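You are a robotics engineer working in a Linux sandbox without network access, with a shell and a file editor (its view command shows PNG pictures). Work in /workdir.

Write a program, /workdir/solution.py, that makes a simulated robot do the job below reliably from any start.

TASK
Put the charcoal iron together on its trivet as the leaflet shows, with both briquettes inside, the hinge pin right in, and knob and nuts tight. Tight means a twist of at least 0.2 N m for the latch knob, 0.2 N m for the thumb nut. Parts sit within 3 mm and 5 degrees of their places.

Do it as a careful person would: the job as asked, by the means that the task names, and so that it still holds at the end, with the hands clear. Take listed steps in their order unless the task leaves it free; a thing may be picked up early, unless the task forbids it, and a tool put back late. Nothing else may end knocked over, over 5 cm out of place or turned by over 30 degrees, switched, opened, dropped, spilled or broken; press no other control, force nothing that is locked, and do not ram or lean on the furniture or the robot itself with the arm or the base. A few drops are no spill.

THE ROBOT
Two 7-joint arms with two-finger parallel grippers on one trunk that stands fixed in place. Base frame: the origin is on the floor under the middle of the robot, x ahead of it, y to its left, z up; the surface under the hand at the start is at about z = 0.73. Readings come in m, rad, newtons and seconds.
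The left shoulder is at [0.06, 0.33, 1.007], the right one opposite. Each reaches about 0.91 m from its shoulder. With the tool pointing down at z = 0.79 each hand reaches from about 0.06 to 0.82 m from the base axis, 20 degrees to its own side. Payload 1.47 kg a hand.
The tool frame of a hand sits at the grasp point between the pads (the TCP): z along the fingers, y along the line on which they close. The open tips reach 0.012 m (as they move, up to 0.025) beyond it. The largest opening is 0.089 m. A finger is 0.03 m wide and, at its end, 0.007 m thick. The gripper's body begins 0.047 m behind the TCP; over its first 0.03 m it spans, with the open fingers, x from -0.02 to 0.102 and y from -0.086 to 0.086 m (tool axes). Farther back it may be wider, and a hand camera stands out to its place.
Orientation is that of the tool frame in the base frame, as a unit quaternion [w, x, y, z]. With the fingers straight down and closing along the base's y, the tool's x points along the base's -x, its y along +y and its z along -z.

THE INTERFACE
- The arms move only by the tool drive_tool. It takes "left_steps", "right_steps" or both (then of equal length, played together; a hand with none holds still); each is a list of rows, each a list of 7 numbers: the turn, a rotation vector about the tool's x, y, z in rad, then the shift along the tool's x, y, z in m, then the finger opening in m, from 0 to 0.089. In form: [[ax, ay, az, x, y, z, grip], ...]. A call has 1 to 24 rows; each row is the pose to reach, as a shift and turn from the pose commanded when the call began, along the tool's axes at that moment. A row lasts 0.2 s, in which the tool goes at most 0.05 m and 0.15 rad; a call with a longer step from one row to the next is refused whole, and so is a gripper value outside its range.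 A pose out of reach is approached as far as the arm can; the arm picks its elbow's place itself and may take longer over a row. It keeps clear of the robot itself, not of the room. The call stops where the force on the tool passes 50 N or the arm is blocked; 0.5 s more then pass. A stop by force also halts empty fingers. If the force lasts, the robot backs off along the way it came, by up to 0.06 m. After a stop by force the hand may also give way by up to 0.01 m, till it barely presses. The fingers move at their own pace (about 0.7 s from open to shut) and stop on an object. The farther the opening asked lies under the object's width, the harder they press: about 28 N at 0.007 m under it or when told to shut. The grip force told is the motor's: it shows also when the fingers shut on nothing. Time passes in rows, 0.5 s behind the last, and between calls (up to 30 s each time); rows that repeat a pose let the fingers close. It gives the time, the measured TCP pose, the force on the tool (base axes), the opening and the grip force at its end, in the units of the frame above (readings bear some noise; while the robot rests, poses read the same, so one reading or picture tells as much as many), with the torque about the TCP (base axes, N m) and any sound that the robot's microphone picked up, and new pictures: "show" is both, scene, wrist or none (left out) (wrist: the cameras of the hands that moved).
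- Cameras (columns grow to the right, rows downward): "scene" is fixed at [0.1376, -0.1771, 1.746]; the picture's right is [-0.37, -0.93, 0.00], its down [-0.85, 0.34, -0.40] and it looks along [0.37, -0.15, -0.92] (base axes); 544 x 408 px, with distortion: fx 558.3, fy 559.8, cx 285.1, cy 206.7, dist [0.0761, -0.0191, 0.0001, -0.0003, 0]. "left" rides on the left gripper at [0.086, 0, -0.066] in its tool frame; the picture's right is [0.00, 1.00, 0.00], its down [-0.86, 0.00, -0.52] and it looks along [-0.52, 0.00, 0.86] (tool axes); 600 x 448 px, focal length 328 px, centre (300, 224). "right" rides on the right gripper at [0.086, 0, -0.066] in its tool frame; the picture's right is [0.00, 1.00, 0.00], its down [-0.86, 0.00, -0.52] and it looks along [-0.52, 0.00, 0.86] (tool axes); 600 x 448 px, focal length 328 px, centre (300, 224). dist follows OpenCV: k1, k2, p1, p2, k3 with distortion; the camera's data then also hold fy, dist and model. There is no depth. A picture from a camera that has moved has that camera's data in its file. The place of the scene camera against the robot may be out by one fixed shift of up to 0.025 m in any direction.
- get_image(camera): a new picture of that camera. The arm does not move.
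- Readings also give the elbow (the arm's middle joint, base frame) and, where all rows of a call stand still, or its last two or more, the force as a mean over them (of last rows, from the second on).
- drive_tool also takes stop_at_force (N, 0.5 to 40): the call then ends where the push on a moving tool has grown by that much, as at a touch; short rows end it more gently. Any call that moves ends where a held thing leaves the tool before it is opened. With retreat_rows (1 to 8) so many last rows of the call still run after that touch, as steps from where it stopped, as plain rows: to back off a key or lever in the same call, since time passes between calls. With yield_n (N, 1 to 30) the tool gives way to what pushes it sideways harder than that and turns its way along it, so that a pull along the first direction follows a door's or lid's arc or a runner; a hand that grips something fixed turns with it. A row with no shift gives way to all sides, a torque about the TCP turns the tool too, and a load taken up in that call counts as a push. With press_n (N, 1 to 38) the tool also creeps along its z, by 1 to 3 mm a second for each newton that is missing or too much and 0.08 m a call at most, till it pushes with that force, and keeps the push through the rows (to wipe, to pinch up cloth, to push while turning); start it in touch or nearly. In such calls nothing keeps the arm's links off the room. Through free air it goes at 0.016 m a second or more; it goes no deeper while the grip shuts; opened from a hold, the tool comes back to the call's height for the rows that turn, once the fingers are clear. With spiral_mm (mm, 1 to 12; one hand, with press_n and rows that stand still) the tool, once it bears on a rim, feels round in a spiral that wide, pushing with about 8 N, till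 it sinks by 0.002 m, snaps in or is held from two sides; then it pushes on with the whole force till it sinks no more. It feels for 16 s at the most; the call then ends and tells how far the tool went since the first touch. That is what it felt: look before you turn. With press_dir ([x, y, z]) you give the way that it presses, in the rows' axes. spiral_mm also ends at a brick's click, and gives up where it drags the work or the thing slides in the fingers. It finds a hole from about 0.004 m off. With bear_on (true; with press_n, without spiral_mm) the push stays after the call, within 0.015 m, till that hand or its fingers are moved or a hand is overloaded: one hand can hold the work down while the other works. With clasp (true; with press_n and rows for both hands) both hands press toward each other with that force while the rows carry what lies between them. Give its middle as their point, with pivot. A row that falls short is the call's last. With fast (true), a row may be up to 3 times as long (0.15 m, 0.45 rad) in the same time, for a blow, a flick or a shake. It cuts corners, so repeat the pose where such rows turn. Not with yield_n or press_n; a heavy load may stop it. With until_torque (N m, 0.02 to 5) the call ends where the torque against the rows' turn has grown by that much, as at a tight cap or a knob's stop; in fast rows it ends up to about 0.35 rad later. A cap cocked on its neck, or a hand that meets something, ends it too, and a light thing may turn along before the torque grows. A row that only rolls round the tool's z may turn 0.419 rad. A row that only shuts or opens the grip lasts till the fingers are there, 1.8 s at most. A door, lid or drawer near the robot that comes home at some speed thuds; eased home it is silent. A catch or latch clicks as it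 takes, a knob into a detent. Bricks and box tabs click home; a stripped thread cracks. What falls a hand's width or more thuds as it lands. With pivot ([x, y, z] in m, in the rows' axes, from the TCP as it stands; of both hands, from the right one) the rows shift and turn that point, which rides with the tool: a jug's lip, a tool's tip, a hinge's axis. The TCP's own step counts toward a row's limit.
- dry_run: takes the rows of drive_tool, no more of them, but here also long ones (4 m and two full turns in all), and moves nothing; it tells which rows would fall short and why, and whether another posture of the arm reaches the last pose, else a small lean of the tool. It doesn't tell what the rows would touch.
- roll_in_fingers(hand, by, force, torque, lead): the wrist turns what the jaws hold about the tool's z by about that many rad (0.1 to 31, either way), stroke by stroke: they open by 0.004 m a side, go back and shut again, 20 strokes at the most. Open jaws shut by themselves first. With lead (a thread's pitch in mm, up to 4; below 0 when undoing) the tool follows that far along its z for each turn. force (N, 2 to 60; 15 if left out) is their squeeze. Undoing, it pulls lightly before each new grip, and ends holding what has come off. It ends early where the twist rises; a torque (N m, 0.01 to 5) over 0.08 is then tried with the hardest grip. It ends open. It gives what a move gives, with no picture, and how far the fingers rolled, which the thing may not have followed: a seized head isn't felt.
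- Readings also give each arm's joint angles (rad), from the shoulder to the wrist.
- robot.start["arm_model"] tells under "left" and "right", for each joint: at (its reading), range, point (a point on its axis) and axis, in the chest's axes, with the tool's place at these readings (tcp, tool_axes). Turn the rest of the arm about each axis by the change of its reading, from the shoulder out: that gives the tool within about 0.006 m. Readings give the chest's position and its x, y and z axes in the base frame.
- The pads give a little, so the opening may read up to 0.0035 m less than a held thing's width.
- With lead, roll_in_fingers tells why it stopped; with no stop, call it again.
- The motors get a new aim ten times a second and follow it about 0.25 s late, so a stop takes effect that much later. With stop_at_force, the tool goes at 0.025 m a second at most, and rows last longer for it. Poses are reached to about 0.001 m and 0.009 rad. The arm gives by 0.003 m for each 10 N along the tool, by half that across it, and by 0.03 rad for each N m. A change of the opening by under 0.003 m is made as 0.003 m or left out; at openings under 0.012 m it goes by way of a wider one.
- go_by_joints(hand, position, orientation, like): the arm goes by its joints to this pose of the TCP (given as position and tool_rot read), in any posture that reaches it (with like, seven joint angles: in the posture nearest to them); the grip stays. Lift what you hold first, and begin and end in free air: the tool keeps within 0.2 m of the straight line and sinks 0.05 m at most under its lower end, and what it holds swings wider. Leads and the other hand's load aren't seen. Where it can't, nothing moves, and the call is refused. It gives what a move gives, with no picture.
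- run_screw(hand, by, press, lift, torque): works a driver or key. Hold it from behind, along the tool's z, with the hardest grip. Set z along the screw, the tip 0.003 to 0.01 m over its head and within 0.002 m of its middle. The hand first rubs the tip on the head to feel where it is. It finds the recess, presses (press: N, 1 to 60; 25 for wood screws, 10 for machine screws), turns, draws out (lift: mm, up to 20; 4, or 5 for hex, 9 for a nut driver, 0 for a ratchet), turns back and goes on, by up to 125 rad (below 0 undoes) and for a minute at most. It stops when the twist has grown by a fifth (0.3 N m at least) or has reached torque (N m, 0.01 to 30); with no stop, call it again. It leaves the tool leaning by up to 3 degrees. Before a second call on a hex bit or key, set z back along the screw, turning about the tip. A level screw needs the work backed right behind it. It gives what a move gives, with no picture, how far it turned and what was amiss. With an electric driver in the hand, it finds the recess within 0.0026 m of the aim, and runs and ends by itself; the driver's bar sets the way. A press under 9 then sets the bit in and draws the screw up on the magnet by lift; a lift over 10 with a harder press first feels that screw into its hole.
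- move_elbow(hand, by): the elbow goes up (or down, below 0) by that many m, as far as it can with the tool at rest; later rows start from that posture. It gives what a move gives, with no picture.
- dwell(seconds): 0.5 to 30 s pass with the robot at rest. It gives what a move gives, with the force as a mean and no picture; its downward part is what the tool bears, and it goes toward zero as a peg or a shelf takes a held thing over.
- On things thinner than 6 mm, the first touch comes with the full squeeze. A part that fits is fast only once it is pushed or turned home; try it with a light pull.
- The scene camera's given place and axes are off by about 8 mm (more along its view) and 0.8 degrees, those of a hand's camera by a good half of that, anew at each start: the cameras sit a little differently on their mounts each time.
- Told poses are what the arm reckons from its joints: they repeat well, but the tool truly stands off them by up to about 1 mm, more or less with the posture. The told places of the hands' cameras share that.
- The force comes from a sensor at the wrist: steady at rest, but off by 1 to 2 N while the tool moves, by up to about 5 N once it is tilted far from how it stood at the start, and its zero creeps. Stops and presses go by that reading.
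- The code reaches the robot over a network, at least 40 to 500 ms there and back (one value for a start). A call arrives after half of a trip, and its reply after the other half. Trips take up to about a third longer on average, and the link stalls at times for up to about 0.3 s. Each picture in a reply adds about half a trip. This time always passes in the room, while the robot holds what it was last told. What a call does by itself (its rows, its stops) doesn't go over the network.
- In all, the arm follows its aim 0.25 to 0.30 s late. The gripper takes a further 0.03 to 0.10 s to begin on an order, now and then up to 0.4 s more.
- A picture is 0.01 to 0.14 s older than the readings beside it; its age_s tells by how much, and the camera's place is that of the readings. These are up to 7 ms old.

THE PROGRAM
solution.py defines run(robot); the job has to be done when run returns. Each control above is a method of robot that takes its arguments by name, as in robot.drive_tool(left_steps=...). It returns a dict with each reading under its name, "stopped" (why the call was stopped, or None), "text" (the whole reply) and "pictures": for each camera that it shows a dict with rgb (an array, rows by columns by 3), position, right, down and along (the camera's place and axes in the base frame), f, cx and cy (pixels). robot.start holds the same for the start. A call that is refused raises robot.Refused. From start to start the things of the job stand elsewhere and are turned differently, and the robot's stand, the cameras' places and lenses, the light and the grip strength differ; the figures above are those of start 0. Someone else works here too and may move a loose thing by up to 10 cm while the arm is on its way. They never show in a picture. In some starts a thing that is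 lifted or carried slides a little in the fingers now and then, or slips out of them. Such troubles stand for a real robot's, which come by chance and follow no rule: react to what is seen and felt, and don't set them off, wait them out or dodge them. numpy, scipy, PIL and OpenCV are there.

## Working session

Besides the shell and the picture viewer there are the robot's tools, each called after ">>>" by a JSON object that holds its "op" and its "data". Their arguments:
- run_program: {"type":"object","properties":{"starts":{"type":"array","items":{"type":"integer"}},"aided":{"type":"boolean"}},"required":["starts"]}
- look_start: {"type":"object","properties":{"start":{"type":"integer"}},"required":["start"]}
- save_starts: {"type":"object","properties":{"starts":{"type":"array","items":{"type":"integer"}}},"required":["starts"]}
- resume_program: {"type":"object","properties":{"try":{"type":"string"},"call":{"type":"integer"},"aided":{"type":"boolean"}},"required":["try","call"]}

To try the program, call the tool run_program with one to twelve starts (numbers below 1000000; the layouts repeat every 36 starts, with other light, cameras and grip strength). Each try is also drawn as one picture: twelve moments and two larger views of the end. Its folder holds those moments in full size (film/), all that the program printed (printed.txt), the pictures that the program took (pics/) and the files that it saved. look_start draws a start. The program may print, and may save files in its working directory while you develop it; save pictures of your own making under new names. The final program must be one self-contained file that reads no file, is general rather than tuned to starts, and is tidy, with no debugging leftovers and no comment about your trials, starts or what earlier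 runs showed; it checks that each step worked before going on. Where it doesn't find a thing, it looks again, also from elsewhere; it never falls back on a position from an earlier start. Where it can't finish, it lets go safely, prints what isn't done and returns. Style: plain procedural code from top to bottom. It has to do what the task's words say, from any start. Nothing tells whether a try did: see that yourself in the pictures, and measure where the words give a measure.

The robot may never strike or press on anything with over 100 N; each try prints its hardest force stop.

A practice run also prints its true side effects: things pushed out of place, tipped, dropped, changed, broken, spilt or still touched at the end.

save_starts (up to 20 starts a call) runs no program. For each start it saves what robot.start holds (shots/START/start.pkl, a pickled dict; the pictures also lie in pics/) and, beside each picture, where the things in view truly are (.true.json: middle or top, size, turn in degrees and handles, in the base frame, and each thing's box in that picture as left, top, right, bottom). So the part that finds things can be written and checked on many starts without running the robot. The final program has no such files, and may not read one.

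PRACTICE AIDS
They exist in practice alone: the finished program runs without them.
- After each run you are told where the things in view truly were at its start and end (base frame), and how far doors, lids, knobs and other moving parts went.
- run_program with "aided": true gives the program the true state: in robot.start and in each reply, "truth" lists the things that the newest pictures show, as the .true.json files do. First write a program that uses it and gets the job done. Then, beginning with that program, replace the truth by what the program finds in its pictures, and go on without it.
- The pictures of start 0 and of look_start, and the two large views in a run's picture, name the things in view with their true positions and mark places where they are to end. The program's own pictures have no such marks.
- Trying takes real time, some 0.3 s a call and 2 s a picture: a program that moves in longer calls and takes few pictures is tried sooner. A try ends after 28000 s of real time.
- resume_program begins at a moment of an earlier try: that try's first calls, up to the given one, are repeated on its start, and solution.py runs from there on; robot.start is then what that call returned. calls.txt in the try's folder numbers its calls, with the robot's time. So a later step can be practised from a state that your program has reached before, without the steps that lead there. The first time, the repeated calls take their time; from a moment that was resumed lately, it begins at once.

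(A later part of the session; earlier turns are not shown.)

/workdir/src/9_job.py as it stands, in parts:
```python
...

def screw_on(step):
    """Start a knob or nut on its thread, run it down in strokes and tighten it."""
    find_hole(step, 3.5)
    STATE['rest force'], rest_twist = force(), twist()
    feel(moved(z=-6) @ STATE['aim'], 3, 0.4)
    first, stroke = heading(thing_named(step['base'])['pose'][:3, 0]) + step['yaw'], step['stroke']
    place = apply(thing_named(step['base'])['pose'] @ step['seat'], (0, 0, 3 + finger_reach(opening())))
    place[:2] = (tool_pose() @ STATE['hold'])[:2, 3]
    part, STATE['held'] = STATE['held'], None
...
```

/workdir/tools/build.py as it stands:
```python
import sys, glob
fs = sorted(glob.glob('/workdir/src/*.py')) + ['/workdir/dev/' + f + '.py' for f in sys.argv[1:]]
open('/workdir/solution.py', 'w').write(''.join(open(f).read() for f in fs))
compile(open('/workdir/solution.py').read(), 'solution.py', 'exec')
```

View /workdir/runs/024_start0/film.png

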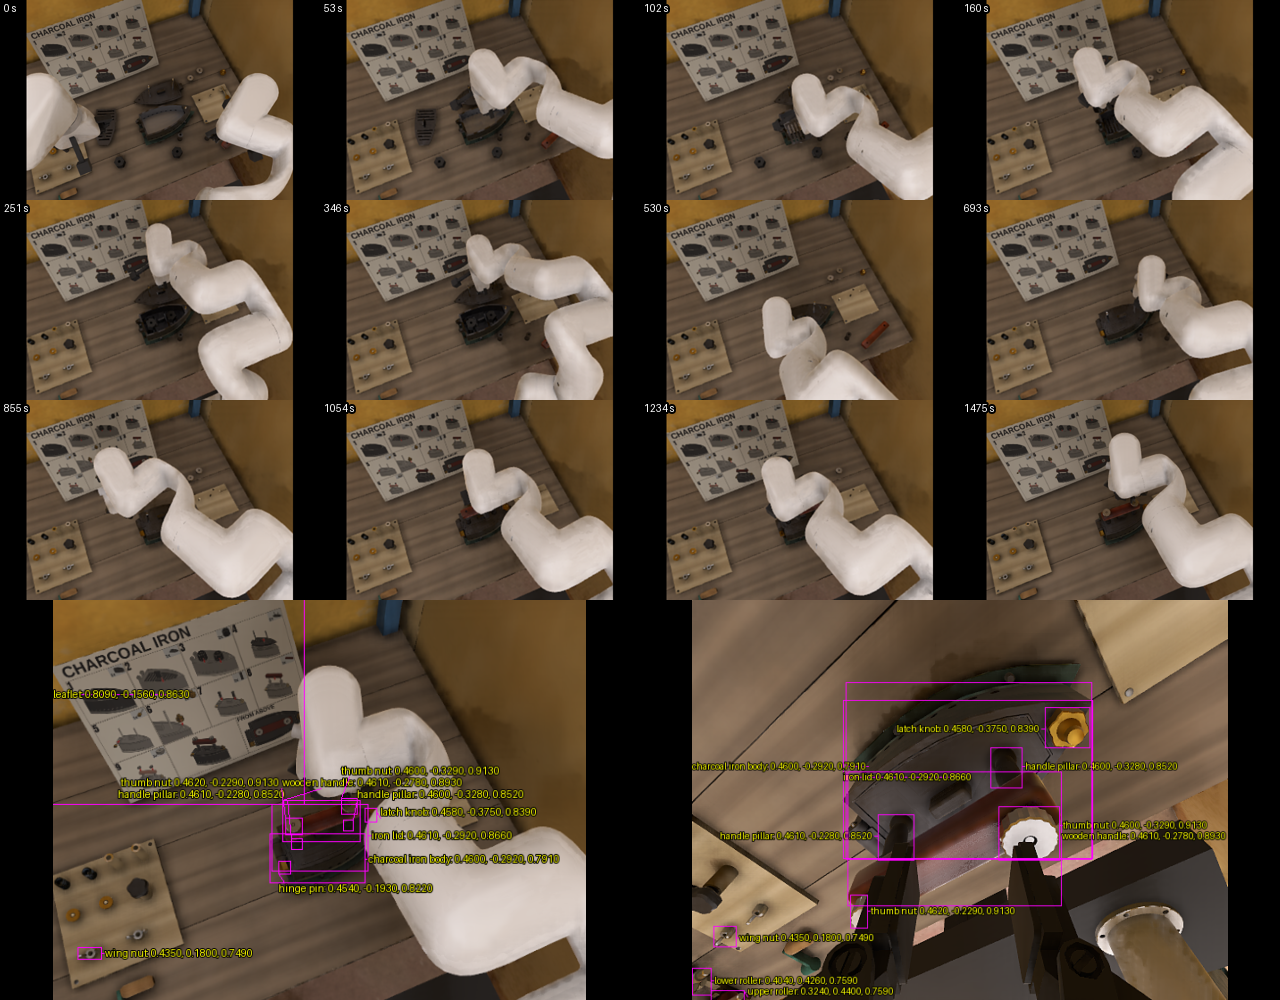

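```bash
cd /workdir; cut -c1-170 runs/024_start0/trace.txt | head -120
```

```text
  33    62 take_stock -> table 729.0 side -652 clar 0.95 mount [-1.2 -2.3  2.7] [-0.2 -0.2  0.2]
      body [ 460.1 -204.4  746. ] y-90.0 t0.0 0.95
      trivet [ 460.1 -204.4  746. ] y-90.0 t0.0 0.00
      grate [538.  -68.8 729.3] y159.6 t0.0 0.90
      board [ 465.7 -514.2  728.8] y0.2 t0.0 0.87
      handle [ 314.9 -524.3  728.9] y111.4 t0.0 0.75
      lid [ 586.8 -402.4  729.4] y87.2 t0.0 0.62
      nut [ 607.  -466.8  729. ] y-0.4 t0.0 1.03
      briquette [380.6 -80.6 729.1] y48.8 t0.0 0.97
      nut [ 625.7 -518.   728.9] y2.4 t0.0 0.95
      briquette [ 334.4 -290.2  728.9] y30.5 t0.0 0.88
      pillar [ 345.6 -421.5  729. ] y1.4 t0.0 0.87
      pillar [ 383.1 -323.2  728.8] y-0.4 t0.0 0.78
      knob [ 579.5 -605.7  728.9] y21.5 t0.0 0.64
      pin [ 473.3 -569.3  744.1] y0.9 t0.0 0.63
  33    62 carry_out ==== 0 grate
  33    62 plan_grip -> grate tool [544.2 -71.1 779.9] y159.6 t0.0 hold [-6.6  0.  50.6] lean 0.0 side 0.0
  35    77 sight -> [537.5 -68.4 729.7] y159.7 t0.0 s1.18 err [-0.5  0.6 -0.3] dy-0.3 truetilt 0
  38    80 sight -> [537.5 -68.5 729.6] y159.7 t0.0 s1.11 err [-0.5  0.5 -0.4] dy-0.3 truetilt 0
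  40    85 sight -> [537.4 -68.6 729.5] y159.6 t0.0 s0.99 err [-0.5  0.4 -0.5] dy-0.4 truetilt 0
  44    92 pick_up -> w5.9 hold [-6.5  0.  51.2] lean 0.0 side 0.0
  45    93 measure_hold -> [-7.1 -0.1 50.6] lean -0.3 side -0.0 s0.73 err [-0.9  0.7 -0.4] dy-0.3 truetilt 0
  50   103 measure_hold -> [-7.1 -0.  50.5] lean -0.2 side 0.0 s0.63 err [ 0.1  0.6 -0.8] dy0.0 truetilt 0
  50   103 sight_iron -> body [ 460.  -204.5  746. ] y-90.0 t0.0 s0.95 err [ 0.   1.  -0.5] dy0.0 truetilt 0
  53   106 measure_hold -> [-7.1 -0.1 50.5] lean -0.3 side 0.0 s0.72 err [ 0.   0.4 -1. ] dy0.0 truetilt 1
  53   106 sight_iron -> body [ 459.9 -204.5  746. ] y-90.0 t0.0 s0.89 err [ 0.   1.  -0.5] dy0.0 truetilt 0
  58   120 work_in -> short 0.0 calls 4 moved [  0.1   0.  -64.1]
  60   123 feel -> 3.1 F [-0.2  0.1 -2.8]
  60   123 lower -> 0.1
  60   123 let_go F [-0.2  0.1 -2.8] T 0.0
  67   132 confirm -> err [-1.   0.1 -1. ] dy0.0 truetilt 0
  67   132 carry_out ==== 1 briquette
  67   132 plan_grip -> briquette tool [380.6 -80.6 774.5] y198.8 t0.0 hold [ 0.  -0.  45.4] lean 0.0 side -0.0
  69   136 sight -> [379.9 -80.6 730.3] y48.6 t2.9 s1.02 err [0.5 1.1 0.3] dy0.6 truetilt 0
  72   139 sight -> [379.8 -80.8 728.7] y48.8 t0.0 s0.69 err [-0.2  0.2 -1.3] dy0.8 truetilt 0
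  74   144 sight -> [379.8 -80.8 728.8] y48.8 t0.0 s0.45 err [-0.2  0.2 -1.2] dy0.8 truetilt 0
  78   151 pick_up -> w34.8 hold [ 0.5 -0.  45.4] lean 0.0 side 0.0
  79   152 measure_hold -> [-1.1  0.1 47.4] lean 1.5 side -0.0 s0.55 err [-2.5 -0.8 -3.6] dy-0.5 truetilt 0
  84   161 measure_hold -> [-1.   0.1 47.3] lean 1.4 side -0.0 s0.36 err [-1.1  2.3 -3.3] dy0.3 truetilt 2
  84   161 sight_iron -> body [ 459.9 -203.9  745.9] y-89.9 t0.0 s1.00 err [ 0.1  1.5 -0.6] dy0.1 truetilt 0
  87   165 measure_hold -> [-0.6  0.1 47.1] lean 1.5 side -0.0 s0.34 err [-0.9  2.4 -3. ] dy-0.0 truetilt 2
  87   165 sight_iron -> body [ 459.9 -204.   746. ] y-89.9 t0.0 s0.98 err [-0.   1.4 -0.6] dy0.1 truetilt 0
  91   176 work_in -> short 0.0 calls 3 moved [  0.2   0.1 -53.5]
  92   178 lower -> -1.5
  92   178 let_go F [-0.7  0.1  2.3] T -0.01
  99   187 confirm -> err [-1.1  1.9 -1. ] dy0.1 truetilt 0
  99   187 carry_out ==== 2 briquette
  99   187 plan_grip -> briquette tool [ 334.4 -290.2  774.4] y180.5 t0.0 hold [ 0.  -0.  45.4] lean 0.0 side -0.0
 101   190 sight -> [ 334.3 -290.1  730.2] y31.0 t3.0 s0.84 err [1.1 1.3 0.2] dy-0.0 truetilt 0
 104   194 sight -> [ 333.5 -290.5  728.2] y31.2 t2.0 s0.81 err [ 0.1  0.5 -1.8] dy0.2 truetilt 0
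 106   198 sight -> [ 333.5 -290.5  728.4] y31.2 t2.3 s0.56 err [ 0.2  0.6 -1.7] dy0.2 truetilt 0
 110   206 pick_up -> w34.3 hold [-0.8 -0.  45.7] lean 0.0 side 0.0
 111   207 measure_hold -> [-1.3 -0.  46.7] lean 3.2 side 0.0 s0.48 err [-2.3  0.5 -2.9] dy0.3 truetilt 0
 116   215 measure_hold -> [-1.   0.1 46.8] lean 3.7 side 0.0 s0.55 err [-1.2  2.  -2.8] dy0.2 truetilt 1
 116   215 sight_iron -> body [ 459.8 -203.8  745.8] y-90.0 t0.0 s0.94 err [-0.1  1.7 -0.7] dy0.0 truetilt 0
 119   219 measure_hold -> [ 0.4  0.1 46. ] lean 4.4 side 0.0 s0.51 err [-0.5  1.3 -1.6] dy-0.3 truetilt 2
 119   219 sight_iron -> body [ 459.8 -203.8  745.9] y-89.9 t0.0 s0.92 err [-0.   1.7 -0.7] dy0.1 truetilt 0
 123   230 work_in -> short 0.0 calls 3 moved [  1.1   0.7 -51.8]
 125   233 feel -> 3.2 F [-0.4  0.4 -0.3]
 125   233 lower -> 0.2
 125   233 let_go F [-0.4  0.4 -0.3] T -0.01
 131   242 confirm -> err [-1.   0.2 -1.2] dy0.1 truetilt 0
 131   242 carry_out ==== 3 lid
 131   242 plan_grip -> lid tool [ 590.5 -326.6  768.3] y267.2 t0.0 hold [-75.9   0.   38.9] lean 0.0 side -0.0
 133   247 sight -> [ 586.4 -403.3  729. ] y87.1 t0.0 s0.43 err [-0.2  0.1 -1. ] dy0.1 truetilt 0
 136   251 sight SETBACK it isn't where it was
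 136   251 search ('lid',)
 150   271 plan_grip -> lid tool [ 590.3 -326.5  768.1] y267.2 t0.0 hold [-75.9   0.   38.9] lean 0.0 side -0.0
 152   278 sight -> [ 586.4 -403.2  729.1] y87.2 t0.0 s0.48 err [-0.2  0.2 -0.9] dy0.2 truetilt 0
 155   281 sight SETBACK it isn't where it was
 155   281 search ('lid',)
 169   302 plan_grip -> lid tool [ 590.5 -326.8  768.3] y267.2 t0.0 hold [-75.9   0.   38.9] lean 0.0 side -0.0
 171   308 sight -> [ 586.4 -403.5  729. ] y87.1 t0.0 s0.41 err [-0.1 -0.1 -1. ] dy0.1 truetilt 0
 174   312 sight SETBACK it isn't where it was
 174   312 search ('lid',)
 188   332 plan_grip -> lid tool [ 590.8 -326.9  768.2] y267.2 t0.0 hold [-75.9   0.   38.9] lean 0.0 side -0.0
 190   338 sight -> [ 586.6 -403.1  729.1] y87.2 t0.0 s0.39 err [-0.1  0.3 -1. ] dy0.2 truetilt 0
 193   342 sight -> [ 586.7 -403.3  729. ] y87.2 t0.0 s0.33 err [-0.1  0.1 -1. ] dy0.2 truetilt 0
 195   346 sight -> [ 586.7 -403.4  729.2] y87.2 t0.0 s0.36 err [-0.1 -0.  -0.8] dy0.2 truetilt 0
 199   354 pick_up -> w12.1 hold [-75.    0.   38.7] lean 0.0 side 0.0
 200   355 measure_hold -> [-76.1  -0.2  38. ] lean -0.7 side 0.0 s0.36 err [-0.2  0.2 -1. ] dy0.1 truetilt 0
 201   356 STOPPED stopped in row 4 (right hand): the held thing left the tool; the commanded pose is now the measured one slip_on/find_hole/hover/travel/glide
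 201   356 search ('lid',)
 214   375 plan_grip -> lid tool [ 604.5 -326.5  768. ] y264.5 t0.0 hold [-75.9   0.   38.9] lean 0.0 side -0.0
 216   381 sight -> [ 596.8 -403.   729.1] y84.4 t0.0 s0.36 err [ 0.4 -0.9 -0.9] dy0.4 truetilt 0
 219   385 sight -> [ 596.9 -403.   729.2] y84.4 t0.0 s0.40 err [ 0.5 -0.9 -0.8] dy0.4 truetilt 0
 221   389 sight -> [ 596.9 -402.9  729.2] y84.4 t0.0 s0.39 err [ 0.5 -0.8 -0.8] dy0.4 truetilt 0
 225   397 pick_up -> w12.1 hold [-75.5   0.   38.5] lean 0.0 side 0.0
 226   398 measure_hold -> [-75.5   0.   38.1] lean -0.5 side -0.1 s0.31 err [ 0.1  0.7 -1.2] dy0.4 truetilt 1
 232   409 measure_hold -> [-74.6   0.2  44.5] lean -1.2 side -0.3 s0.56 err [ 0.3 -1.6 -1.8] dy0.2 truetilt 1
 232   409 sight_iron -> body [ 460.1 -203.9  745.7] y-89.9 t0.0 s1.19 err [ 0.2  1.6 -0.8] dy0.1 truetilt 0
 236   414 measure_hold -> [-74.4   0.1  44.8] lean -1.2 side -0.4 s0.59 err [ 0.1 -2.6 -1.8] dy-0.0 truetilt 2
 236   414 sight_iron -> body [ 460.1 -203.9  745.7] y-89.9 t0.0 s1.19 err [ 0.2  1.6 -0.8] dy0.1 truetilt 0
 247   434 work_in -> short 0.0 calls 11 moved [ 0.2 -1.5 -7.3]
 255   447 work_in -> short 0.0 calls 8 moved [ -0.4   0.1 -10.3]
 257   449 feel -> 4.7 F [-0.7 -0.2 -5.4]
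 257   449 lower -> 1.7
 257   449 let_go F [-0.7 -0.2 -5.4] T 0.0
 264   458 confirm -> err [-0.8  0.6 -1.3] dy0.1 truetilt 0
 264   458 carry_out ==== 4 pin
 264   458 plan_grip -> pin tool [ 452.3 -569.6  765.6] y180.9 t0.0 hold [21.  -0.  21.5] lean 0.0 side -0.0
 266   463 sight -> [ 472.9 -569.1  744.5] y0.4 t0.0 s0.76 err [-0.6  1.  -1.5] dy0.4 truetilt 90
 269   467 sight -> [ 473.1 -569.1  744.6] y0.8 t0.0 s0.65 err [-0.5  1.1 -1.4] dy0.8 truetilt 90
 271   471 sight -> [ 473.  -569.2  744.6] y1.0 t0.0 s0.52 err [-0.5  1.  -1.4] dy1.0 truetilt 90
 275   478 pick_up -> w18.0 hold [20.8 -0.  21.9] lean 0.0 side 0.0
 276   479 measure_hold -> [19.7  0.4 22. ] lean 0.5 side -0.0 s0.62 err [-1.3 -0.1 -0.9] dy0.1 truetilt 90
 281   488 measure_hold -> [19.7  0.3 22.1] lean 1.2 side 0.0 s0.69 err [-1.1  0.2 -1.5] dy-0.1 truetilt 90
 281   488 sight_iron -> body [ 459.3 -204.6  745.5] y-90.0 t0.0 s0.39 err [-0.7  0.9 -1. ] dy0.0 truetilt 0
 284   492 measure_hold -> [19.7  0.2 22.1] lean 1.6 side 0.0 s0.63 err [-1.9 -0.4 -1.5] dy-0.3 truetilt 89
 284   492 sight_iron -> body [ 459.3 -204.6  745.2] y-90.0 t0.0 s0.38 err [-0.7  0.9 -1.3] dy0.0 truetilt 0
 293   510 work_in -> short 0.0 calls 9 moved [29.1  0.5  0.1]
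 308   537 confirm -> err [-0.7  0.4 -1.5] dy0.0 truetilt 91
 308   537 carry_out ==== 5 knob
 308   537 plan_grip -> knob tool [ 581.2 -603.6  758.6] y231.5 t8.0 hold [ 1.4  0.  29.8] lean 8.0 side -0.0
 310   542 sight -> [ 579.3 -606.9  729.1] y20.0 t0.0 s0.87 err [ 0.3  0.1 -0.4] dy-0.0 truetilt 0
 313   546 sight -> [ 579.3 -606.4  729.1] y20.6 t0.0 s0.68 err [ 0.3  0.6 -0.4] dy0.6 truetilt 0
 315   550 sight -> [ 579.3 -606.4  729.3] y20.1 t0.0 s0.54 err [ 0.3  0.6 -0.2] dy0.1 truetilt 0
 319   558 pick_up -> w26.4 hold [ 1.2  0.  29.4] lean 8.0 side 0.0
 320   559 measure_hold -> [ 1.   0.1 29.9] lean 7.6 side -0.0 s0.49 err [ 0.1  0.7 -1. ] dy0.1 truetilt 0
 320   559 set_down start
```

```bash
cd /workdir && cut -c1-150 runs/024_start0/trace.txt | tail -n +121 | grep -v " sight ->"
```

```text
 321   561 STOPPED stopped in row 6 (right hand): the held thing left the tool; the commanded pose is now the measured one fetch/set_down/travel/glide
 321   561 set_down SETBACK it slipped out of the fingers
 321   561 search ('knob',)
 334   580 plan_grip -> knob tool [ 668.1 -478.6  756.8] y62.5 t0.0 hold [ 0.   0.  27.9] lean 0.0 side 0.0
 345   603 pick_up -> w26.4 hold [ 0.2  0.  28.3] lean 0.0 side 0.0
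 346   604 measure_hold -> [ 0.1 -0.  28.3] lean -0.3 side 0.0 s0.61 err [ 0.3  0.9 -1.2] dy0.3 truetilt 0
 351   612 measure_hold -> [-0.2 -0.  28.3] lean -0.7 side 0.0 s0.70 err [-0.7  0.9 -1.2] dy-0.1 truetilt 0
 351   612 sight_iron -> body [ 460.3 -203.9  746.6] y-90.1 t0.0 s0.36 err [0.1 0.6 0.1] dy-0.1 truetilt 0
 355   618 measure_hold -> [-0.2 -0.  28.2] lean -1.0 side -0.0 s0.74 err [-0.6  0.9 -1.1] dy-0.1 truetilt 1
 355   618 sight_iron -> body [ 460.2 -204.   746.7] y-90.1 t0.0 s0.38 err [0.1 0.4 0.1] dy-0.1 truetilt 0
 357   623 work_in -> short 0.0 calls 2 moved [-0.4 -0.1 -7. ]
 359   627 feel -> 2.9 F [-1.4 -0.2 -0.1]
 470   817 let_go F [-0.1 -0.1  0.8] T 0.3
 477   826 confirm -> err [1.  0.9 0.1] dy8.9 truetilt 0
 477   826 carry_out ==== 6 pillar
 477   826 plan_grip -> pillar tool [ 345.6 -421.5  790. ] y166.4 t0.0 hold [ 0. -0. 61.] lean 0.0 side -0.0
 488   848 pick_up -> w18.0 hold [-0.6  0.  61.1] lean 0.0 side 0.0
 489   849 measure_hold -> [-0.1  0.1 60.9] lean -0.1 side -0.1 s0.77 err [-0.3  0.9 -1.2] dy-0.3 truetilt 0
 494   856 measure_hold -> [-0.   0.2 60.7] lean -0.2 side -0.2 s0.83 err [ 0.   0.4 -1.2] dy0.0 truetilt 0
 494   856 sight_iron -> lid [ 460.3 -204.1  812.3] y-90.3 t0.0 s0.47 err [-0.2  0.4 -0.7] dy-0.3 truetilt 0
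 497   860 measure_hold -> [ 0.1  0.2 60.6] lean -0.4 side -0.3 s0.91 err [-0.3 -0.1 -0.9] dy-0.3 truetilt 0
 497   860 sight_iron -> lid [ 460.1 -204.1  812.1] y-90.2 t0.0 s0.49 err [-0.2  0.4 -0.9] dy-0.2 truetilt 0
 500   867 work_in -> short 0.0 calls 3 moved [ 0.1 -0.1 -7.5]
 516   898 work_in -> short 0.0 calls 16 moved [  0.5   0.5 -88.7]
 518   901 feel -> 3.2 F [-0.5 -0.4  0.3]
 518   901 lower -> 0.2
 518   901 let_go F [-0.5 -0.4  0.3] T -0.02
 525   909 confirm -> err [ 0.  -0.1 -0.9] dy-0.2 truetilt 0
 525   909 carry_out ==== 7 pillar
 525   909 plan_grip -> pillar tool [ 381.3 -324.2  789.7] y209.6 t8.0 hold [-6.4 -0.  60.6] lean -8.0 side -0.0
 536   929 pick_up -> w16.7 hold [-7.  0. 61.] lean -8.0 side 0.0
 537   930 measure_hold -> [-5.6  0.  60.9] lean -8.0 side 0.0 s0.49 err [ 0.   0.5 -1.3] dy0.5 truetilt 0
 542   938 measure_hold -> [-5.6 -0.  60.5] lean -8.3 side 0.1 s0.88 err [-0.5  0.9 -0.8] dy-0.2 truetilt 0
 542   938 sight_iron -> lid [ 460.3 -203.6  812.1] y-90.2 t0.0 s0.49 err [ 0.   0.9 -0.9] dy-0.2 truetilt 0
 545   941 measure_hold -> [-5.5 -0.1 60.3] lean -8.4 side 0.1 s0.84 err [-0.1  0.5 -0.3] dy-0.3 truetilt 1
 545   941 sight_iron -> lid [ 460.3 -203.6  811.9] y-90.2 t0.0 s0.46 err [-0.   0.9 -1.1] dy-0.2 truetilt 0
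 548   948 work_in -> short 0.0 calls 3 moved [-0.4  0.1 -7.8]
 579   990 work_in -> short 54.0 calls 31 moved [ -0.4  -0.4 -36.7]
 585  1002 feel -> 43.2 F [ 3.1 -1.8 -1.5]
 585  1002 lower -> 40.2
 585  1002 let_go F [ 3.1 -1.8 -1.5] T -0.02
 592  1010 confirm -> err [-0.1  0.4 -1.1] dy-0.2 truetilt 0
 592  1010 carry_out ==== 8 handle
 592  1010 plan_grip -> handle tool [ 314.9 -524.3  760.7] y111.4 t0.0 hold [ 0.   0.  31.8] lean 0.0 side 0.0
 603  1030 pick_up -> w27.9 hold [ 0.1  0.  31.2] lean 0.0 side 0.0
 604  1031 measure_hold -> [-0.1  0.1 31.6] lean 0.0 side -0.0 s0.63 err [ 0.6 -0.2 -1.1] dy0.4 truetilt 0
 609  1040 measure_hold -> [-0.2  0.1 31.9] lean -0.1 side -0.0 s0.64 err [-0.4  0.7 -1.4] dy-0.3 truetilt 0
 609  1040 sight_iron -> lid [ 460.6 -203.1  812.2] y-90.3 t0.0 s0.31 err [ 0.1  1.4 -0.9] dy-0.3 truetilt 0
 612  1043 measure_hold -> [-0.2 -0.1 31.8] lean -0.1 side -0.0 s0.74 err [-0.6 -0.  -1. ] dy-0.4 truetilt 0
 612  1043 sight_iron -> lid [ 460.5 -203.   812.2] y-90.3 t0.0 s0.35 err [-0.1  1.4 -0.9] dy-0.3 truetilt 0
 615  1050 work_in -> short 0.0 calls 3 moved [-0.3 -0.1 -7.5]
 623  1064 work_in -> short 0.0 calls 8 moved [  0.1  -0.4 -33.1]
 625  1068 feel -> 2.4 F [-1.   0.2  0.8]
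 625  1068 lower -> -0.6
 625  1068 let_go F [-1.   0.2  0.8] T -0.04
 632  1076 confirm -> err [ 0.  -0.1 -0.8] dy-0.3 truetilt 0
 632  1076 carry_out ==== 9 nut
 632  1076 plan_grip -> nut tool [ 607.  -466.8  756.9] y89.6 t0.0 hold [ 0.  -0.  27.9] lean 0.0 side -0.0
 643  1096 pick_up -> w26.0 hold [ 0.  0. 28.] lean 0.0 side 0.0
 644  1097 measure_hold -> [-2.7  0.1 30.1] lean 0.3 side 0.0 s0.53 err [ 0.5  3.5 -2.8] dy-0.2 truetilt 0
 649  1107 measure_hold -> [ 0.   0.  28.2] lean -1.5 side 0.0 s0.66 err [-0.9 -0.1 -1.6] dy-0.4 truetilt 0
 649  1107 sight_iron -> lid [ 460.  -204.   812.2] y-90.3 t0.0 s0.30 err [-0.5  0.5 -0.8] dy-0.3 truetilt 0
 652  1111 measure_hold -> [ 0.   0.  28.2] lean -1.4 side -0.0 s0.68 err [-0.  -0.4 -1.4] dy-0.3 truetilt 1
 652  1111 sight_iron -> lid [ 460.2 -204.   812.2] y-90.4 t0.0 s0.30 err [-0.5  0.5 -0.8] dy-0.4 truetilt 0
 657  1121 work_in -> short 0.0 calls 5 moved [-0.5 -0.4 -5.9]
 659  1126 feel -> 2.9 F [-0.2  0.7  0.4]
 728  1265 let_go F [-3.1  6.7  0.6] T 0.28
 734  1273 confirm -> err [-2.  -0.  -0.8] dy-0.4 truetilt 0
 734  1273 carry_out ==== 10 nut
 734  1273 plan_grip -> nut tool [ 625.7 -518.   756.7] y62.4 t0.0 hold [ 0.  -0.  27.9] lean 0.0 side -0.0
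 745  1295 pick_up -> w26.4 hold [-0.6  0.  27.6] lean 0.0 side 0.0
 746  1296 measure_hold -> [-0.4  0.1 27.4] lean -0.6 side -0.0 s0.62 err [ 0.4  1.  -0.4] dy0.1 truetilt 0
 752  1308 measure_hold -> [-0.6  0.  27.4] lean -1.1 side -0.0 s0.81 err [ 0.1 -0.2 -0.2] dy-0.2 truetilt 0
 752  1308 sight_iron -> lid [ 461.5 -203.7  812. ] y-90.6 t0.0 s0.24 err [-0.3  0.8 -1. ] dy0.4 truetilt 0
 755  1312 measure_hold -> [-0.6  0.  27.4] lean -1.2 side -0.0 s0.84 err [ 0.1  0.6 -0.9] dy0.4 truetilt 1
 755  1312 sight_iron -> lid [ 461.5 -203.7  812.1] y-90.6 t0.0 s0.20 err [-0.4  0.7 -1. ] dy0.4 truetilt 0
 757  1317 work_in -> short 0.0 calls 2 moved [-0.   0.2 -6.4]
 759  1322 feel -> 2.9 F [-0.7  0.3  0.7]
 835  1466 let_go F [-1.1  0.1  0.5] T 0.22
 841  1474 confirm -> err [ 0.2  0.2 -1. ] dy0.4 truetilt 0
 841  1474 END cpu 40
```

```bash
cd /workdir && grep -n screw_on runs/024_start0/moves.txt | grep -v "hover\|work_in" | cut -d: -f2- | sed 's/screw_on//' | awk 'NR<=10 || (NR>100)' | cut -c1-140 | head -110; cat runs/024_start0/printed.txt | tail -5; ls runs/024_start0
```

```text
358 625.7 /feel/move 17 [ 459.3 -374.8  856.6] y120.0 t1.0 F [-1.2 -0.3 -1.7] T [0.07, -0.08, 0.0] w26.4 27.6 stopped in row 8 (right hand):
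359 626.9 /feel/move 9 [ 459.3 -374.8  856.6] y120.0 t1.0 F [-1.4 -0.2 -0.1] T [0.07, -0.06, -0.01] w26.4 27.7 stopped in row 2 (right hand)
360 628.0 /shift/move 2 [ 459.3 -374.8  856.6] y120.0 t1.1 F [-0.7 -0.4 -0.1] T [0.07, -0.05, -0.01] w26.4 27.7 
361 629.6  4 [ 459.8 -374.7  856.3] y60.0 t0.9 F [ 0.2 -0.1  0. ] T [0.06, -0.08, -0.04] w26.4 27.9 
362 631.7  6 [ 459.8 -375.   851. ] y119.9 t0.2 F [-0.6 -0.1  0.4] T [0.04, -0.08, -0.01] w35.6 0.0 
363 633.0  3 [ 459.7 -375.2  851.2] y119.9 t0.3 F [-0.3 -1.8  0. ] T [0.04, -0.04, -0.02] w26.4 27.7 
364 634.6  4 [ 459.8 -375.2  851. ] y60.0 t0.2 F [-0.2 -0.7  0.3] T [0.07, -0.07, -0.01] w26.4 28.1 
365 636.7  6 [ 459.8 -374.9  850.9] y119.7 t0.3 F [-0.7 -0.2  0.3] T [0.04, -0.11, -0.01] w36.3 0.1 
366 638.0  3 [ 459.7 -375.   851. ] y119.7 t0.3 F [-0.7 -0.2  0.4] T [0.02, -0.07, -0.01] w26.4 27.7 
367 639.6  4 [ 459.9 -375.1  850.9] y60.0 t0.0 F [-0.5 -0.3  0.4] T [0.06, -0.08, 0.01] w26.4 27.2 
458 796.8  6 [ 459.1 -375.4  851.2] y120.0 t0.2 F [-0.1 -0.2  0.5] T [0.05, -0.01, -0.02] w36.1 0.0 
459 798.2  3 [ 459.3 -375.2  851.4] y120.0 t0.2 F [-1.   0.1  3. ] T [0.03, -0.02, 0.01] w26.0 28.6 
460 799.7  4 [ 459.5 -375.2  851.2] y59.7 t0.3 F [-0.8 -0.1  3.3] T [0.06, -0.02, 0.01] w26.0 28.5 
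461 801.9  6 [ 459.3 -375.7  850.6] y119.9 t0.1 F [-0.1 -0.1  0.5] T [0.04, -0.01, -0.02] w36.1 0.0 
462 803.4  3 [ 459.4 -375.7  850.7] y119.8 t0.2 F [ 0.2 -0.1  0.7] T [0.05, -0.03, -0.01] w26.0 27.9 
463 804.9  4 [ 459.5 -375.7  850.5] y59.8 t0.1 F [-0.3 -0.2  0.5] T [0.08, -0.05, -0.04] w26.0 28.6 
464 807.0  6 [ 459.4 -375.4  851.6] y119.9 t0.2 F [-0.2 -0.4  0.6] T [0.08, -0.01, -0.02] w36.1 0.0 
465 808.6  3 [ 459.3 -375.4  851.6] y119.9 t0.2 F [-1.5 -0.1  2.7] T [0.04, -0.04, 0.0] w26.0 28.1 
466 810.1  4 [ 459.5 -375.4  851.1] y60.3 t0.1 F [-0.7 -0.1  2.7] T [0.04, -0.06, 0.14] w26.4 27.6 
467 812.2  6 [ 459.4 -374.9  850.6] y120.1 t0.0 F [-0.5 -0.2  0.6] T [0.05, -0.06, -0.01] w36.3 0.1 
468 813.8  3 [ 459.2 -375.   851.6] y120.1 t0.1 F [-4.2  0.5  3.6] T [0.1, -0.04, -0.01] w26.4 27.8 
469 815.7  4 [ 459.9 -374.7  850.6] y62.7 t0.3 F [-0.8  0.1  0.6] T [0.09, -0.11, -0.05] w26.0 27.5 stopped in row 4 (right hand): the torqu
470 817.0  3 [ 460.  -374.4  850.6] y60.3 t0.1 F [-0.1 -0.1  0.8] T [0.08, -0.06, 0.3] w26.0 28.2 
471 818.6 /let_go/set_grip 3 [ 460.  -374.4  850.6] y59.7 t0.1 F [-0.4 -0.1  0.6] T [0.04, -0.05, -0.01] w36.1 0.0 
472 820.1 /let_go/back_off/move 4 [ 460.3 -374.6  880.8] y59.7 t0.1 F [-0.4  0.1  0.4] T [0.01, -0.06, -0.02] w36.1 0.1 
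658 1123.9 /feel/move 17 [ 459.2 -230.   939.4] y239.3 t1.3 F [0.  0.9 0.4] T [-0.02, -0.08, -0.04] w26.0 27.5 stopped in row 10 (right hand
659 1125.5 /feel/move 9 [ 459.2 -230.   939.4] y239.2 t1.3 F [-0.2  0.7  0.4] T [-0.03, -0.07, -0.06] w26.0 28.3 stopped in row 4 (right han
660 1126.7 /shift/move 2 [ 459.2 -230.   939.4] y239.2 t1.3 F [-1.2  0.2  2.6] T [0.01, -0.06, -0.06] w26.0 28.1 
661 1128.8  7 [ 459.2 -228.4  938.6] y119.6 t1.5 F [ 1.2  2.5 -0.2] T [-0.03, -0.2, 0.0] w26.0 28.6 
662 1131.5  9 [ 459.7 -230.8  932.4] y239.7 t0.3 F [-0.7  0.4  0.3] T [-0.04, -0.1, -0.02] w38.1 0.1 
663 1132.9  3 [ 459.2 -230.4  932.6] y239.1 t0.1 F [-1.3 -2.2  0.8] T [-0.01, 0.01, -0.03] w25.5 27.8 
664 1135.0  7 [ 459.3 -227.3  932.4] y119.1 t0.1 F [0.7 4.4 0.3] T [-0.07, -0.09, 0.0] w25.5 27.8 
665 1138.2  9 [ 459.6 -231.1  933.8] y240.0 t0.1 F [-0.6  0.6  0.2] T [-0.07, -0.09, -0.03] w37.6 0.0 
666 1139.5  3 [ 459.2 -230.7  933.8] y239.3 t0.2 F [-2.7 -1.9  3.1] T [-0.05, -0.04, -0.03] w25.5 28.1 
667 1141.6  7 [ 459.  -226.8  933.2] y119.5 t0.1 F [-2.8  4.7  2.3] T [0.01, -0.03, -0.01] w25.5 28.0 
668 1144.8  9 [ 460.  -231.9  932.1] y239.6 t0.1 F [-0.7  0.6  0.4] T [-0.07, -0.1, -0.02] w37.6 0.0 
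669 1146.1  3 [ 459.1 -231.3  932. ] y239.5 t0.1 F [-1.9 -2.1  0.7] T [-0.04, -0.05, -0.02] w25.5 28.1 
670 1148.2  7 [ 459.2 -226.5  931.9] y119.6 t0.1 F [0.5 5.  0.4] T [0.01, -0.03, 0.01] w25.5 27.7 
671 1151.4  9 [ 459.4 -232.1  933.3] y239.3 t0.1 F [-0.5  0.4  0.5] T [-0.04, -0.07, -0.03] w37.6 0.0 
672 1152.7  3 [ 459.1 -231.3  933.3] y239.2 t0.1 F [-4.1 -3.7  3.3] T [-0.05, -0.08, -0.02] w25.5 27.5 
673 1154.9  7 [ 459.2 -226.3  932.9] y120.0 t0.1 F [-2.8  4.7  2.1] T [0.0, -0.07, -0.01] w25.5 28.0 
674 1158.0  9 [ 459.6 -232.9  932.2] y239.1 t0.1 F [-0.6  0.2  0.5] T [-0.01, -0.08, -0.02] w37.6 0.1 
675 1159.4  3 [ 458.9 -231.2  932.4] y239.3 t0.1 F [-0.4 -4.   0.7] T [-0.03, -0.06, -0.06] w25.5 28.0 
676 1161.5  7 [ 459.2 -226.1  932.3] y119.5 t0.1 F [0.1 4.7 0.6] T [-0.04, 0.0, 0.01] w25.5 28.1 
677 1164.6  9 [ 458.8 -231.6  933.4] y239.6 t0.2 F [-0.4  0.1  0.3] T [0.0, -0.05, -0.03] w37.6 0.1 
678 1166.0  3 [ 459.2 -231.2  933.4] y239.3 t0.3 F [-1.6 -4.2  2.8] T [0.01, 0.02, -0.04] w25.5 27.8 
679 1168.1  7 [ 459.1 -225.9  933. ] y119.9 t0.2 F [-2.3  5.9  1.6] T [0.06, -0.05, -0.01] w25.5 27.6 
680 1171.3  9 [ 459.2 -232.5  932.1] y239.3 t0.3 F [-1.   0.5  0.4] T [-0.06, -0.15, -0.02] w37.6 0.1 
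681 1172.6  3 [ 458.9 -232.   932.5] y239.1 t0.3 F [-2.3 -4.6  0.3] T [-0.11, -0.18, -0.02] w25.5 27.9 
682 1174.7  7 [ 459.  -225.4  932. ] y119.9 t0.3 F [0.4 7.2 0.5] T [0.01, -0.08, 0.0] w25.5 28.0 
683 1177.9  9 [ 459.4 -233.3  933.9] y239.0 t0.3 F [-0.8  0.2  0.3] T [-0.01, -0.11, -0.02] w37.6 0.0 
684 1179.2  3 [ 458.5 -232.4  933.7] y239.3 t0.5 F [-3.4 -7.3  3.6] T [-0.19, -0.1, -0.05] w25.5 27.7 
685 1181.4  7 [ 458.6 -224.8  933.3] y120.3 t0.1 F [-0.2  6.9  1.2] T [0.06, -0.05, 0.01] w25.5 28.0 
686 1184.5  9 [ 459.3 -233.2  932.4] y238.9 t0.1 F [-0.7  0.3  0.6] T [-0.02, -0.1, -0.02] w37.6 0.1 
687 1185.8  3 [ 459.1 -231.6  932.5] y239.3 t0.1 F [-0.5 -3.9  0.6] T [-0.05, -0.11, -0.04] w25.5 27.8 
688 1188.0  7 [ 459.1 -225.4  932.4] y120.3 t0.1 F [1.2 5.6 0.3] T [0.03, -0.09, 0.0] w25.5 27.6 
689 1191.1  9 [ 459.3 -232.8  933. ] y239.1 t0.0 F [-1.   0.5  0.2] T [-0.05, -0.15, -0.02] w37.6 0.0 
690 1192.5  3 [ 458.9 -231.4  933.3] y239.2 t0.2 F [-1.8 -4.1  2.7] T [-0.07, -0.1, -0.04] w26.0 28.1 
691 1194.6  7 [ 459.1 -225.3  932.9] y119.6 t0.1 F [0.5 5.5 0.8] T [0.01, -0.05, 0.01] w26.0 27.9 
692 1197.8  9 [ 459.  -232.8  932.5] y239.3 t0.3 F [-1.   0.3  0.4] T [-0.03, -0.14, -0.03] w37.6 0.1 
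693 1199.1  3 [ 458.7 -232.   932.3] y239.1 t0.3 F [-1.5 -5.7  1.4] T [-0.02, -0.05, -0.01] w26.0 28.1 
694 1201.2  7 [ 458.8 -224.5  932. ] y120.0 t0.4 F [-0.5  6.6  0.4] T [0.09, -0.13, 0.01] w26.0 28.2 
695 1204.4  9 [ 459.2 -233.6  933. ] y239.3 t0.5 F [-0.7  0.3  0.3] T [-0.02, -0.1, -0.02] w37.6 0.1 
696 1205.7  3 [ 458.4 -232.4  933. ] y239.0 t0.3 F [-2.7 -6.2  1.8] T [-0.07, -0.13, -0.02] w25.5 28.0 
697 1207.8  7 [ 458.3 -224.3  932.5] y119.7 t0.3 F [-1.2  7.5  0.5] T [0.19, -0.05, 0.01] w25.5 28.4 
698 1211.0  9 [ 460.  -234.1  933.3] y239.3 t0.1 F [-1.   0.3  0.5] T [-0.02, -0.15, -0.02] w37.6 0.1 
699 1212.3  3 [ 459.  -231.3  933.4] y239.1 t0.1 F [-1.3 -4.4  2.5] T [-0.04, -0.04, -0.04] w25.5 28.1 
700 1214.5  7 [ 459.1 -225.1  932.8] y119.6 t0.2 F [-0.2  4.9  1.3] T [-0.01, -0.08, -0.01] w25.5 27.9 
701 1217.6  9 [ 458.5 -232.2  932.5] y239.3 t0.2 F [-0.9  0.2  0.5] T [-0.01, -0.13, -0.02] w37.6 0.0 
702 1219.0  3 [ 458.7 -231.5  932.6] y239.6 t0.1 F [-3.3 -3.6  1.9] T [-0.12, -0.12, -0.04] w25.5 27.5 
703 1221.1  7 [ 458.9 -225.2  932.3] y120.1 t0.5 F [-0.9  7.4  0.4] T [0.07, -0.03, -0.01] w25.5 28.1 
704 1224.2  9 [ 459.2 -232.4  933.3] y239.0 t0.3 F [-0.8  0.3  0.2] T [-0.02, -0.11, -0.02] w37.6 0.1 
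705 1225.6  3 [ 459.1 -231.9  932.9] y239.3 t0.3 F [-2.  -3.8  2.7] T [-0.1, -0.07, -0.04] w25.5 27.7 
706 1227.7  7 [ 458.9 -224.5  932.7] y120.0 t0.1 F [0.2 8.7 0.2] T [0.16, -0.08, 0.01] w25.5 27.8 
707 1230.9  9 [ 459.  -234.1  932.5] y239.3 t0.3 F [-0.8  0.6  0.2] T [-0.06, -0.12, -0.03] w37.6 0.1 
708 1232.2  3 [ 458.5 -232.4  932.4] y239.1 t0.6 F [-3.1 -7.5  2. ] T [-0.09, -0.07, -0.01] w25.5 27.8 
709 1234.3  7 [ 458.7 -224.   932. ] y119.9 t0.4 F [1.1 8.7 0.3] T [0.04, -0.03, 0.01] w25.5 28.1 
710 1237.5  9 [ 459.5 -233.   933.6] y238.7 t0.0 F [-0.9  0.4  0.6] T [-0.04, -0.13, -0.02] w37.6 0.1 
711 1238.8  3 [ 458.9 -231.8  933.7] y239.5 t0.3 F [-2.3 -5.5  3. ] T [-0.06, -0.05, -0.04] w25.5 27.1 
712 1241.0  7 [ 458.8 -224.5  933.2] y120.7 t0.4 F [-0.7  6.9  1.4] T [0.03, -0.01, 0.11] w25.5 28.1 
713 1244.1  9 [ 458.4 -233.2  932.9] y238.9 t0.3 F [-0.8  0.5  0.4] T [-0.05, -0.12, -0.02] w38.1 0.0 
714 1245.5  3 [ 459.4 -231.4  932.7] y239.1 t0.4 F [-3.  -5.7  3.1] T [-0.09, -0.06, -0.03] w26.0 27.9 
715 1246.7  7 [ 458.1 -230.8  931.8] y219.4 t0.3 F [-0.4 -0.4  0.3] T [-0.04, -0.13, 0.08] w26.0 27.6 stopped in row 3 (right hand): the tor
716 1248.0  3 [ 458.5 -230.3  931.8] y216.7 t0.5 F [-0.8 -1.6  0.6] T [-0.15, -0.08, 0.18] w26.0 27.7 
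717 1250.1  3 [ 458.5 -230.1  931.7] y213.4 t0.5 F [1.7 3.  0.2] T [0.02, -0.14, 0.06] w26.4 28.0 
718 1251.4  3 [ 457.9 -230.3  931.7] y210.5 t0.5 F [0.  3.  0.2] T [-0.1, -0.18, 0.14] w26.4 28.4 
719 1252.8  3 [ 457.8 -230.1  931.6] y207.5 t0.5 F [-2.7  2.4  0.5] T [-0.08, -0.11, 0.14] w26.4 28.3 
720 1254.1  3 [ 457.6 -230.   931.6] y204.2 t0.2 F [-2.7  2.6  0.4] T [0.0, -0.05, 0.12] w26.4 28.3 
721 1255.4  3 [ 457.2 -230.   931.7] y201.6 t0.5 F [-3.6  2.5  0.4] T [-0.1, -0.11, 0.08] w26.4 28.2 
722 1256.8  3 [ 457.1 -229.8  931.6] y198.3 t0.5 F [-1.9  4.2  0.4] T [-0.03, -0.07, 0.04] w26.4 27.7 
723 1258.1  3 [ 456.8 -229.7  931.6] y195.1 t0.5 F [-3.9  4.5  0.4] T [0.05, 0.01, 0.05] w26.0 27.5 
724 1259.4  3 [ 456.8 -229.1  931.7] y192.4 t0.3 F [-3.5  4.4  0.6] T [0.06, -0.04, 0.07] w25.5 28.0 
725 1260.8  3 [ 457.3 -228.9  931.8] y189.4 t0.4 F [-3.1  4.   0.3] T [0.05, -0.02, 0.14] w25.5 28.5 
726 1262.1  3 [ 456.9 -228.8  931.8] y186.8 t0.3 F [-4.   4.1  0.6] T [0.18, -0.04, 0.23] w26.0 28.4 
727 1263.4  3 [ 457.4 -228.7  932.1] y183.6 t0.3 F [-2.8  4.7  0.8] T [0.06, 0.0, 0.22] w26.0 27.8 
728 1264.8  3 [ 457.  -228.6  932. ] y180.7 t0.2 F [-3.1  6.7  0.6] T [0.02, -0.07, 0.28] w26.4 27.9 
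729 1267.5 /let_go/set_grip 3 [ 457.1 -228.5  930.6] y180.2 t0.3 F [-0.9  0.2  0.7] T [-0.01, -0.14, -0.02] w38.1 0.1 
730 1268.8 /let_go/back_off/move 3 [ 458.2 -230.7  962.4] y180.2 t0.3 F [-0.7  0.5  0.6] T [-0.04, -0.1, -0.03] w38.1 0.0 
758 1319.6 /feel/move 17 [ 460.2 -328.7  938.4] y239.2 t1.5 F [-1.1  0.6  0.5] T [-0.09, -0.13, -0.04] w26.4 27.4 stopped in row 8 (right ha
759 1321.7 /feel/move 9 [ 460.  -328.6  938.3] y239.7 t1.5 F [-0.7  0.3  0.7] T [-0.02, -0.15, -0.02] w26.4 27.7 stopped in row 7 (right han
760 1322.8 /shift/move 2 [ 460.  -328.6  938.3] y239.7 t1.5 F [-1.6  0.5  2.9] T [-0.05, -0.11, -0.02] w26.4 27.3 
761 1324.9  7 [ 460.2 -328.8  937.4] y119.5 t1.4 F [-0.6  1.1  0.5] T [-0.15, -0.04, -0.05] w26.4 27.9 
762 1327.6  9 [ 460.6 -328.8  932.9] y239.3 t0.1 F [-1.3  0.6  0.5] T [-0.07, -0.18, -0.02] w38.5 0.0 
763 1329.2  3 [ 460.2 -328.6  933. ] y239.2 t0.4 F [-2.   0.6  3.1] T [-0.07, -0.11, 0.0] w26.4 27.0 
764 1331.3  7 [ 460.2 -327.9  932.3] y119.3 t0.1 F [0.2 2.7 1.2] T [-0.04, -0.22, -0.02] w26.4 28.3 
765 1334.0  9 [ 460.6 -328.9  932.3] y239.3 t0.3 F [-1.   0.5  0.5] T [-0.04, -0.15, -0.02] w38.1 0.0 
766 1335.4  3 [ 460.3 -328.7  932.4] y239.3 t0.3 F [-2.6  1.3  0.9] T [-0.04, -0.13, -0.02] w26.4 27.5 
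767 1337.5  7 [ 460.2 -328.1  932.1] y119.1 t0.1 F [-0.5  3.   0.6] T [-0.04, -0.16, -0.01] w26.4 28.0 
768 1340.2  9 [ 460.  -329.2  932.3] y239.3 t0.1 F [-0.8  0.3  0.6] T [-0.02, -0.13, -0.03] w38.1 0.1 
769 1341.8  3 [ 459.9 -329.1  932.4] y239.3 t0.1 F [-2.6 -1.7  1. ] T [-0.05, -0.16, -0.02] w26.4 27.7 
lid: it isn't where it was
lid: it isn't where it was
lid: it isn't where it was
lid: it slipped out of the fingers
knob: it slipped out of the fingers
calls.txt
film
film.png
moves.txt
pics
printed.txt
solution.py
state0.pkl
state1.pkl
state10.pkl
state2.pkl
state3.pkl
state4.pkl
state5.pkl
state6.pkl
state7.pkl
state8.pkl
state9.pkl
trace.txt
views.pkl
```

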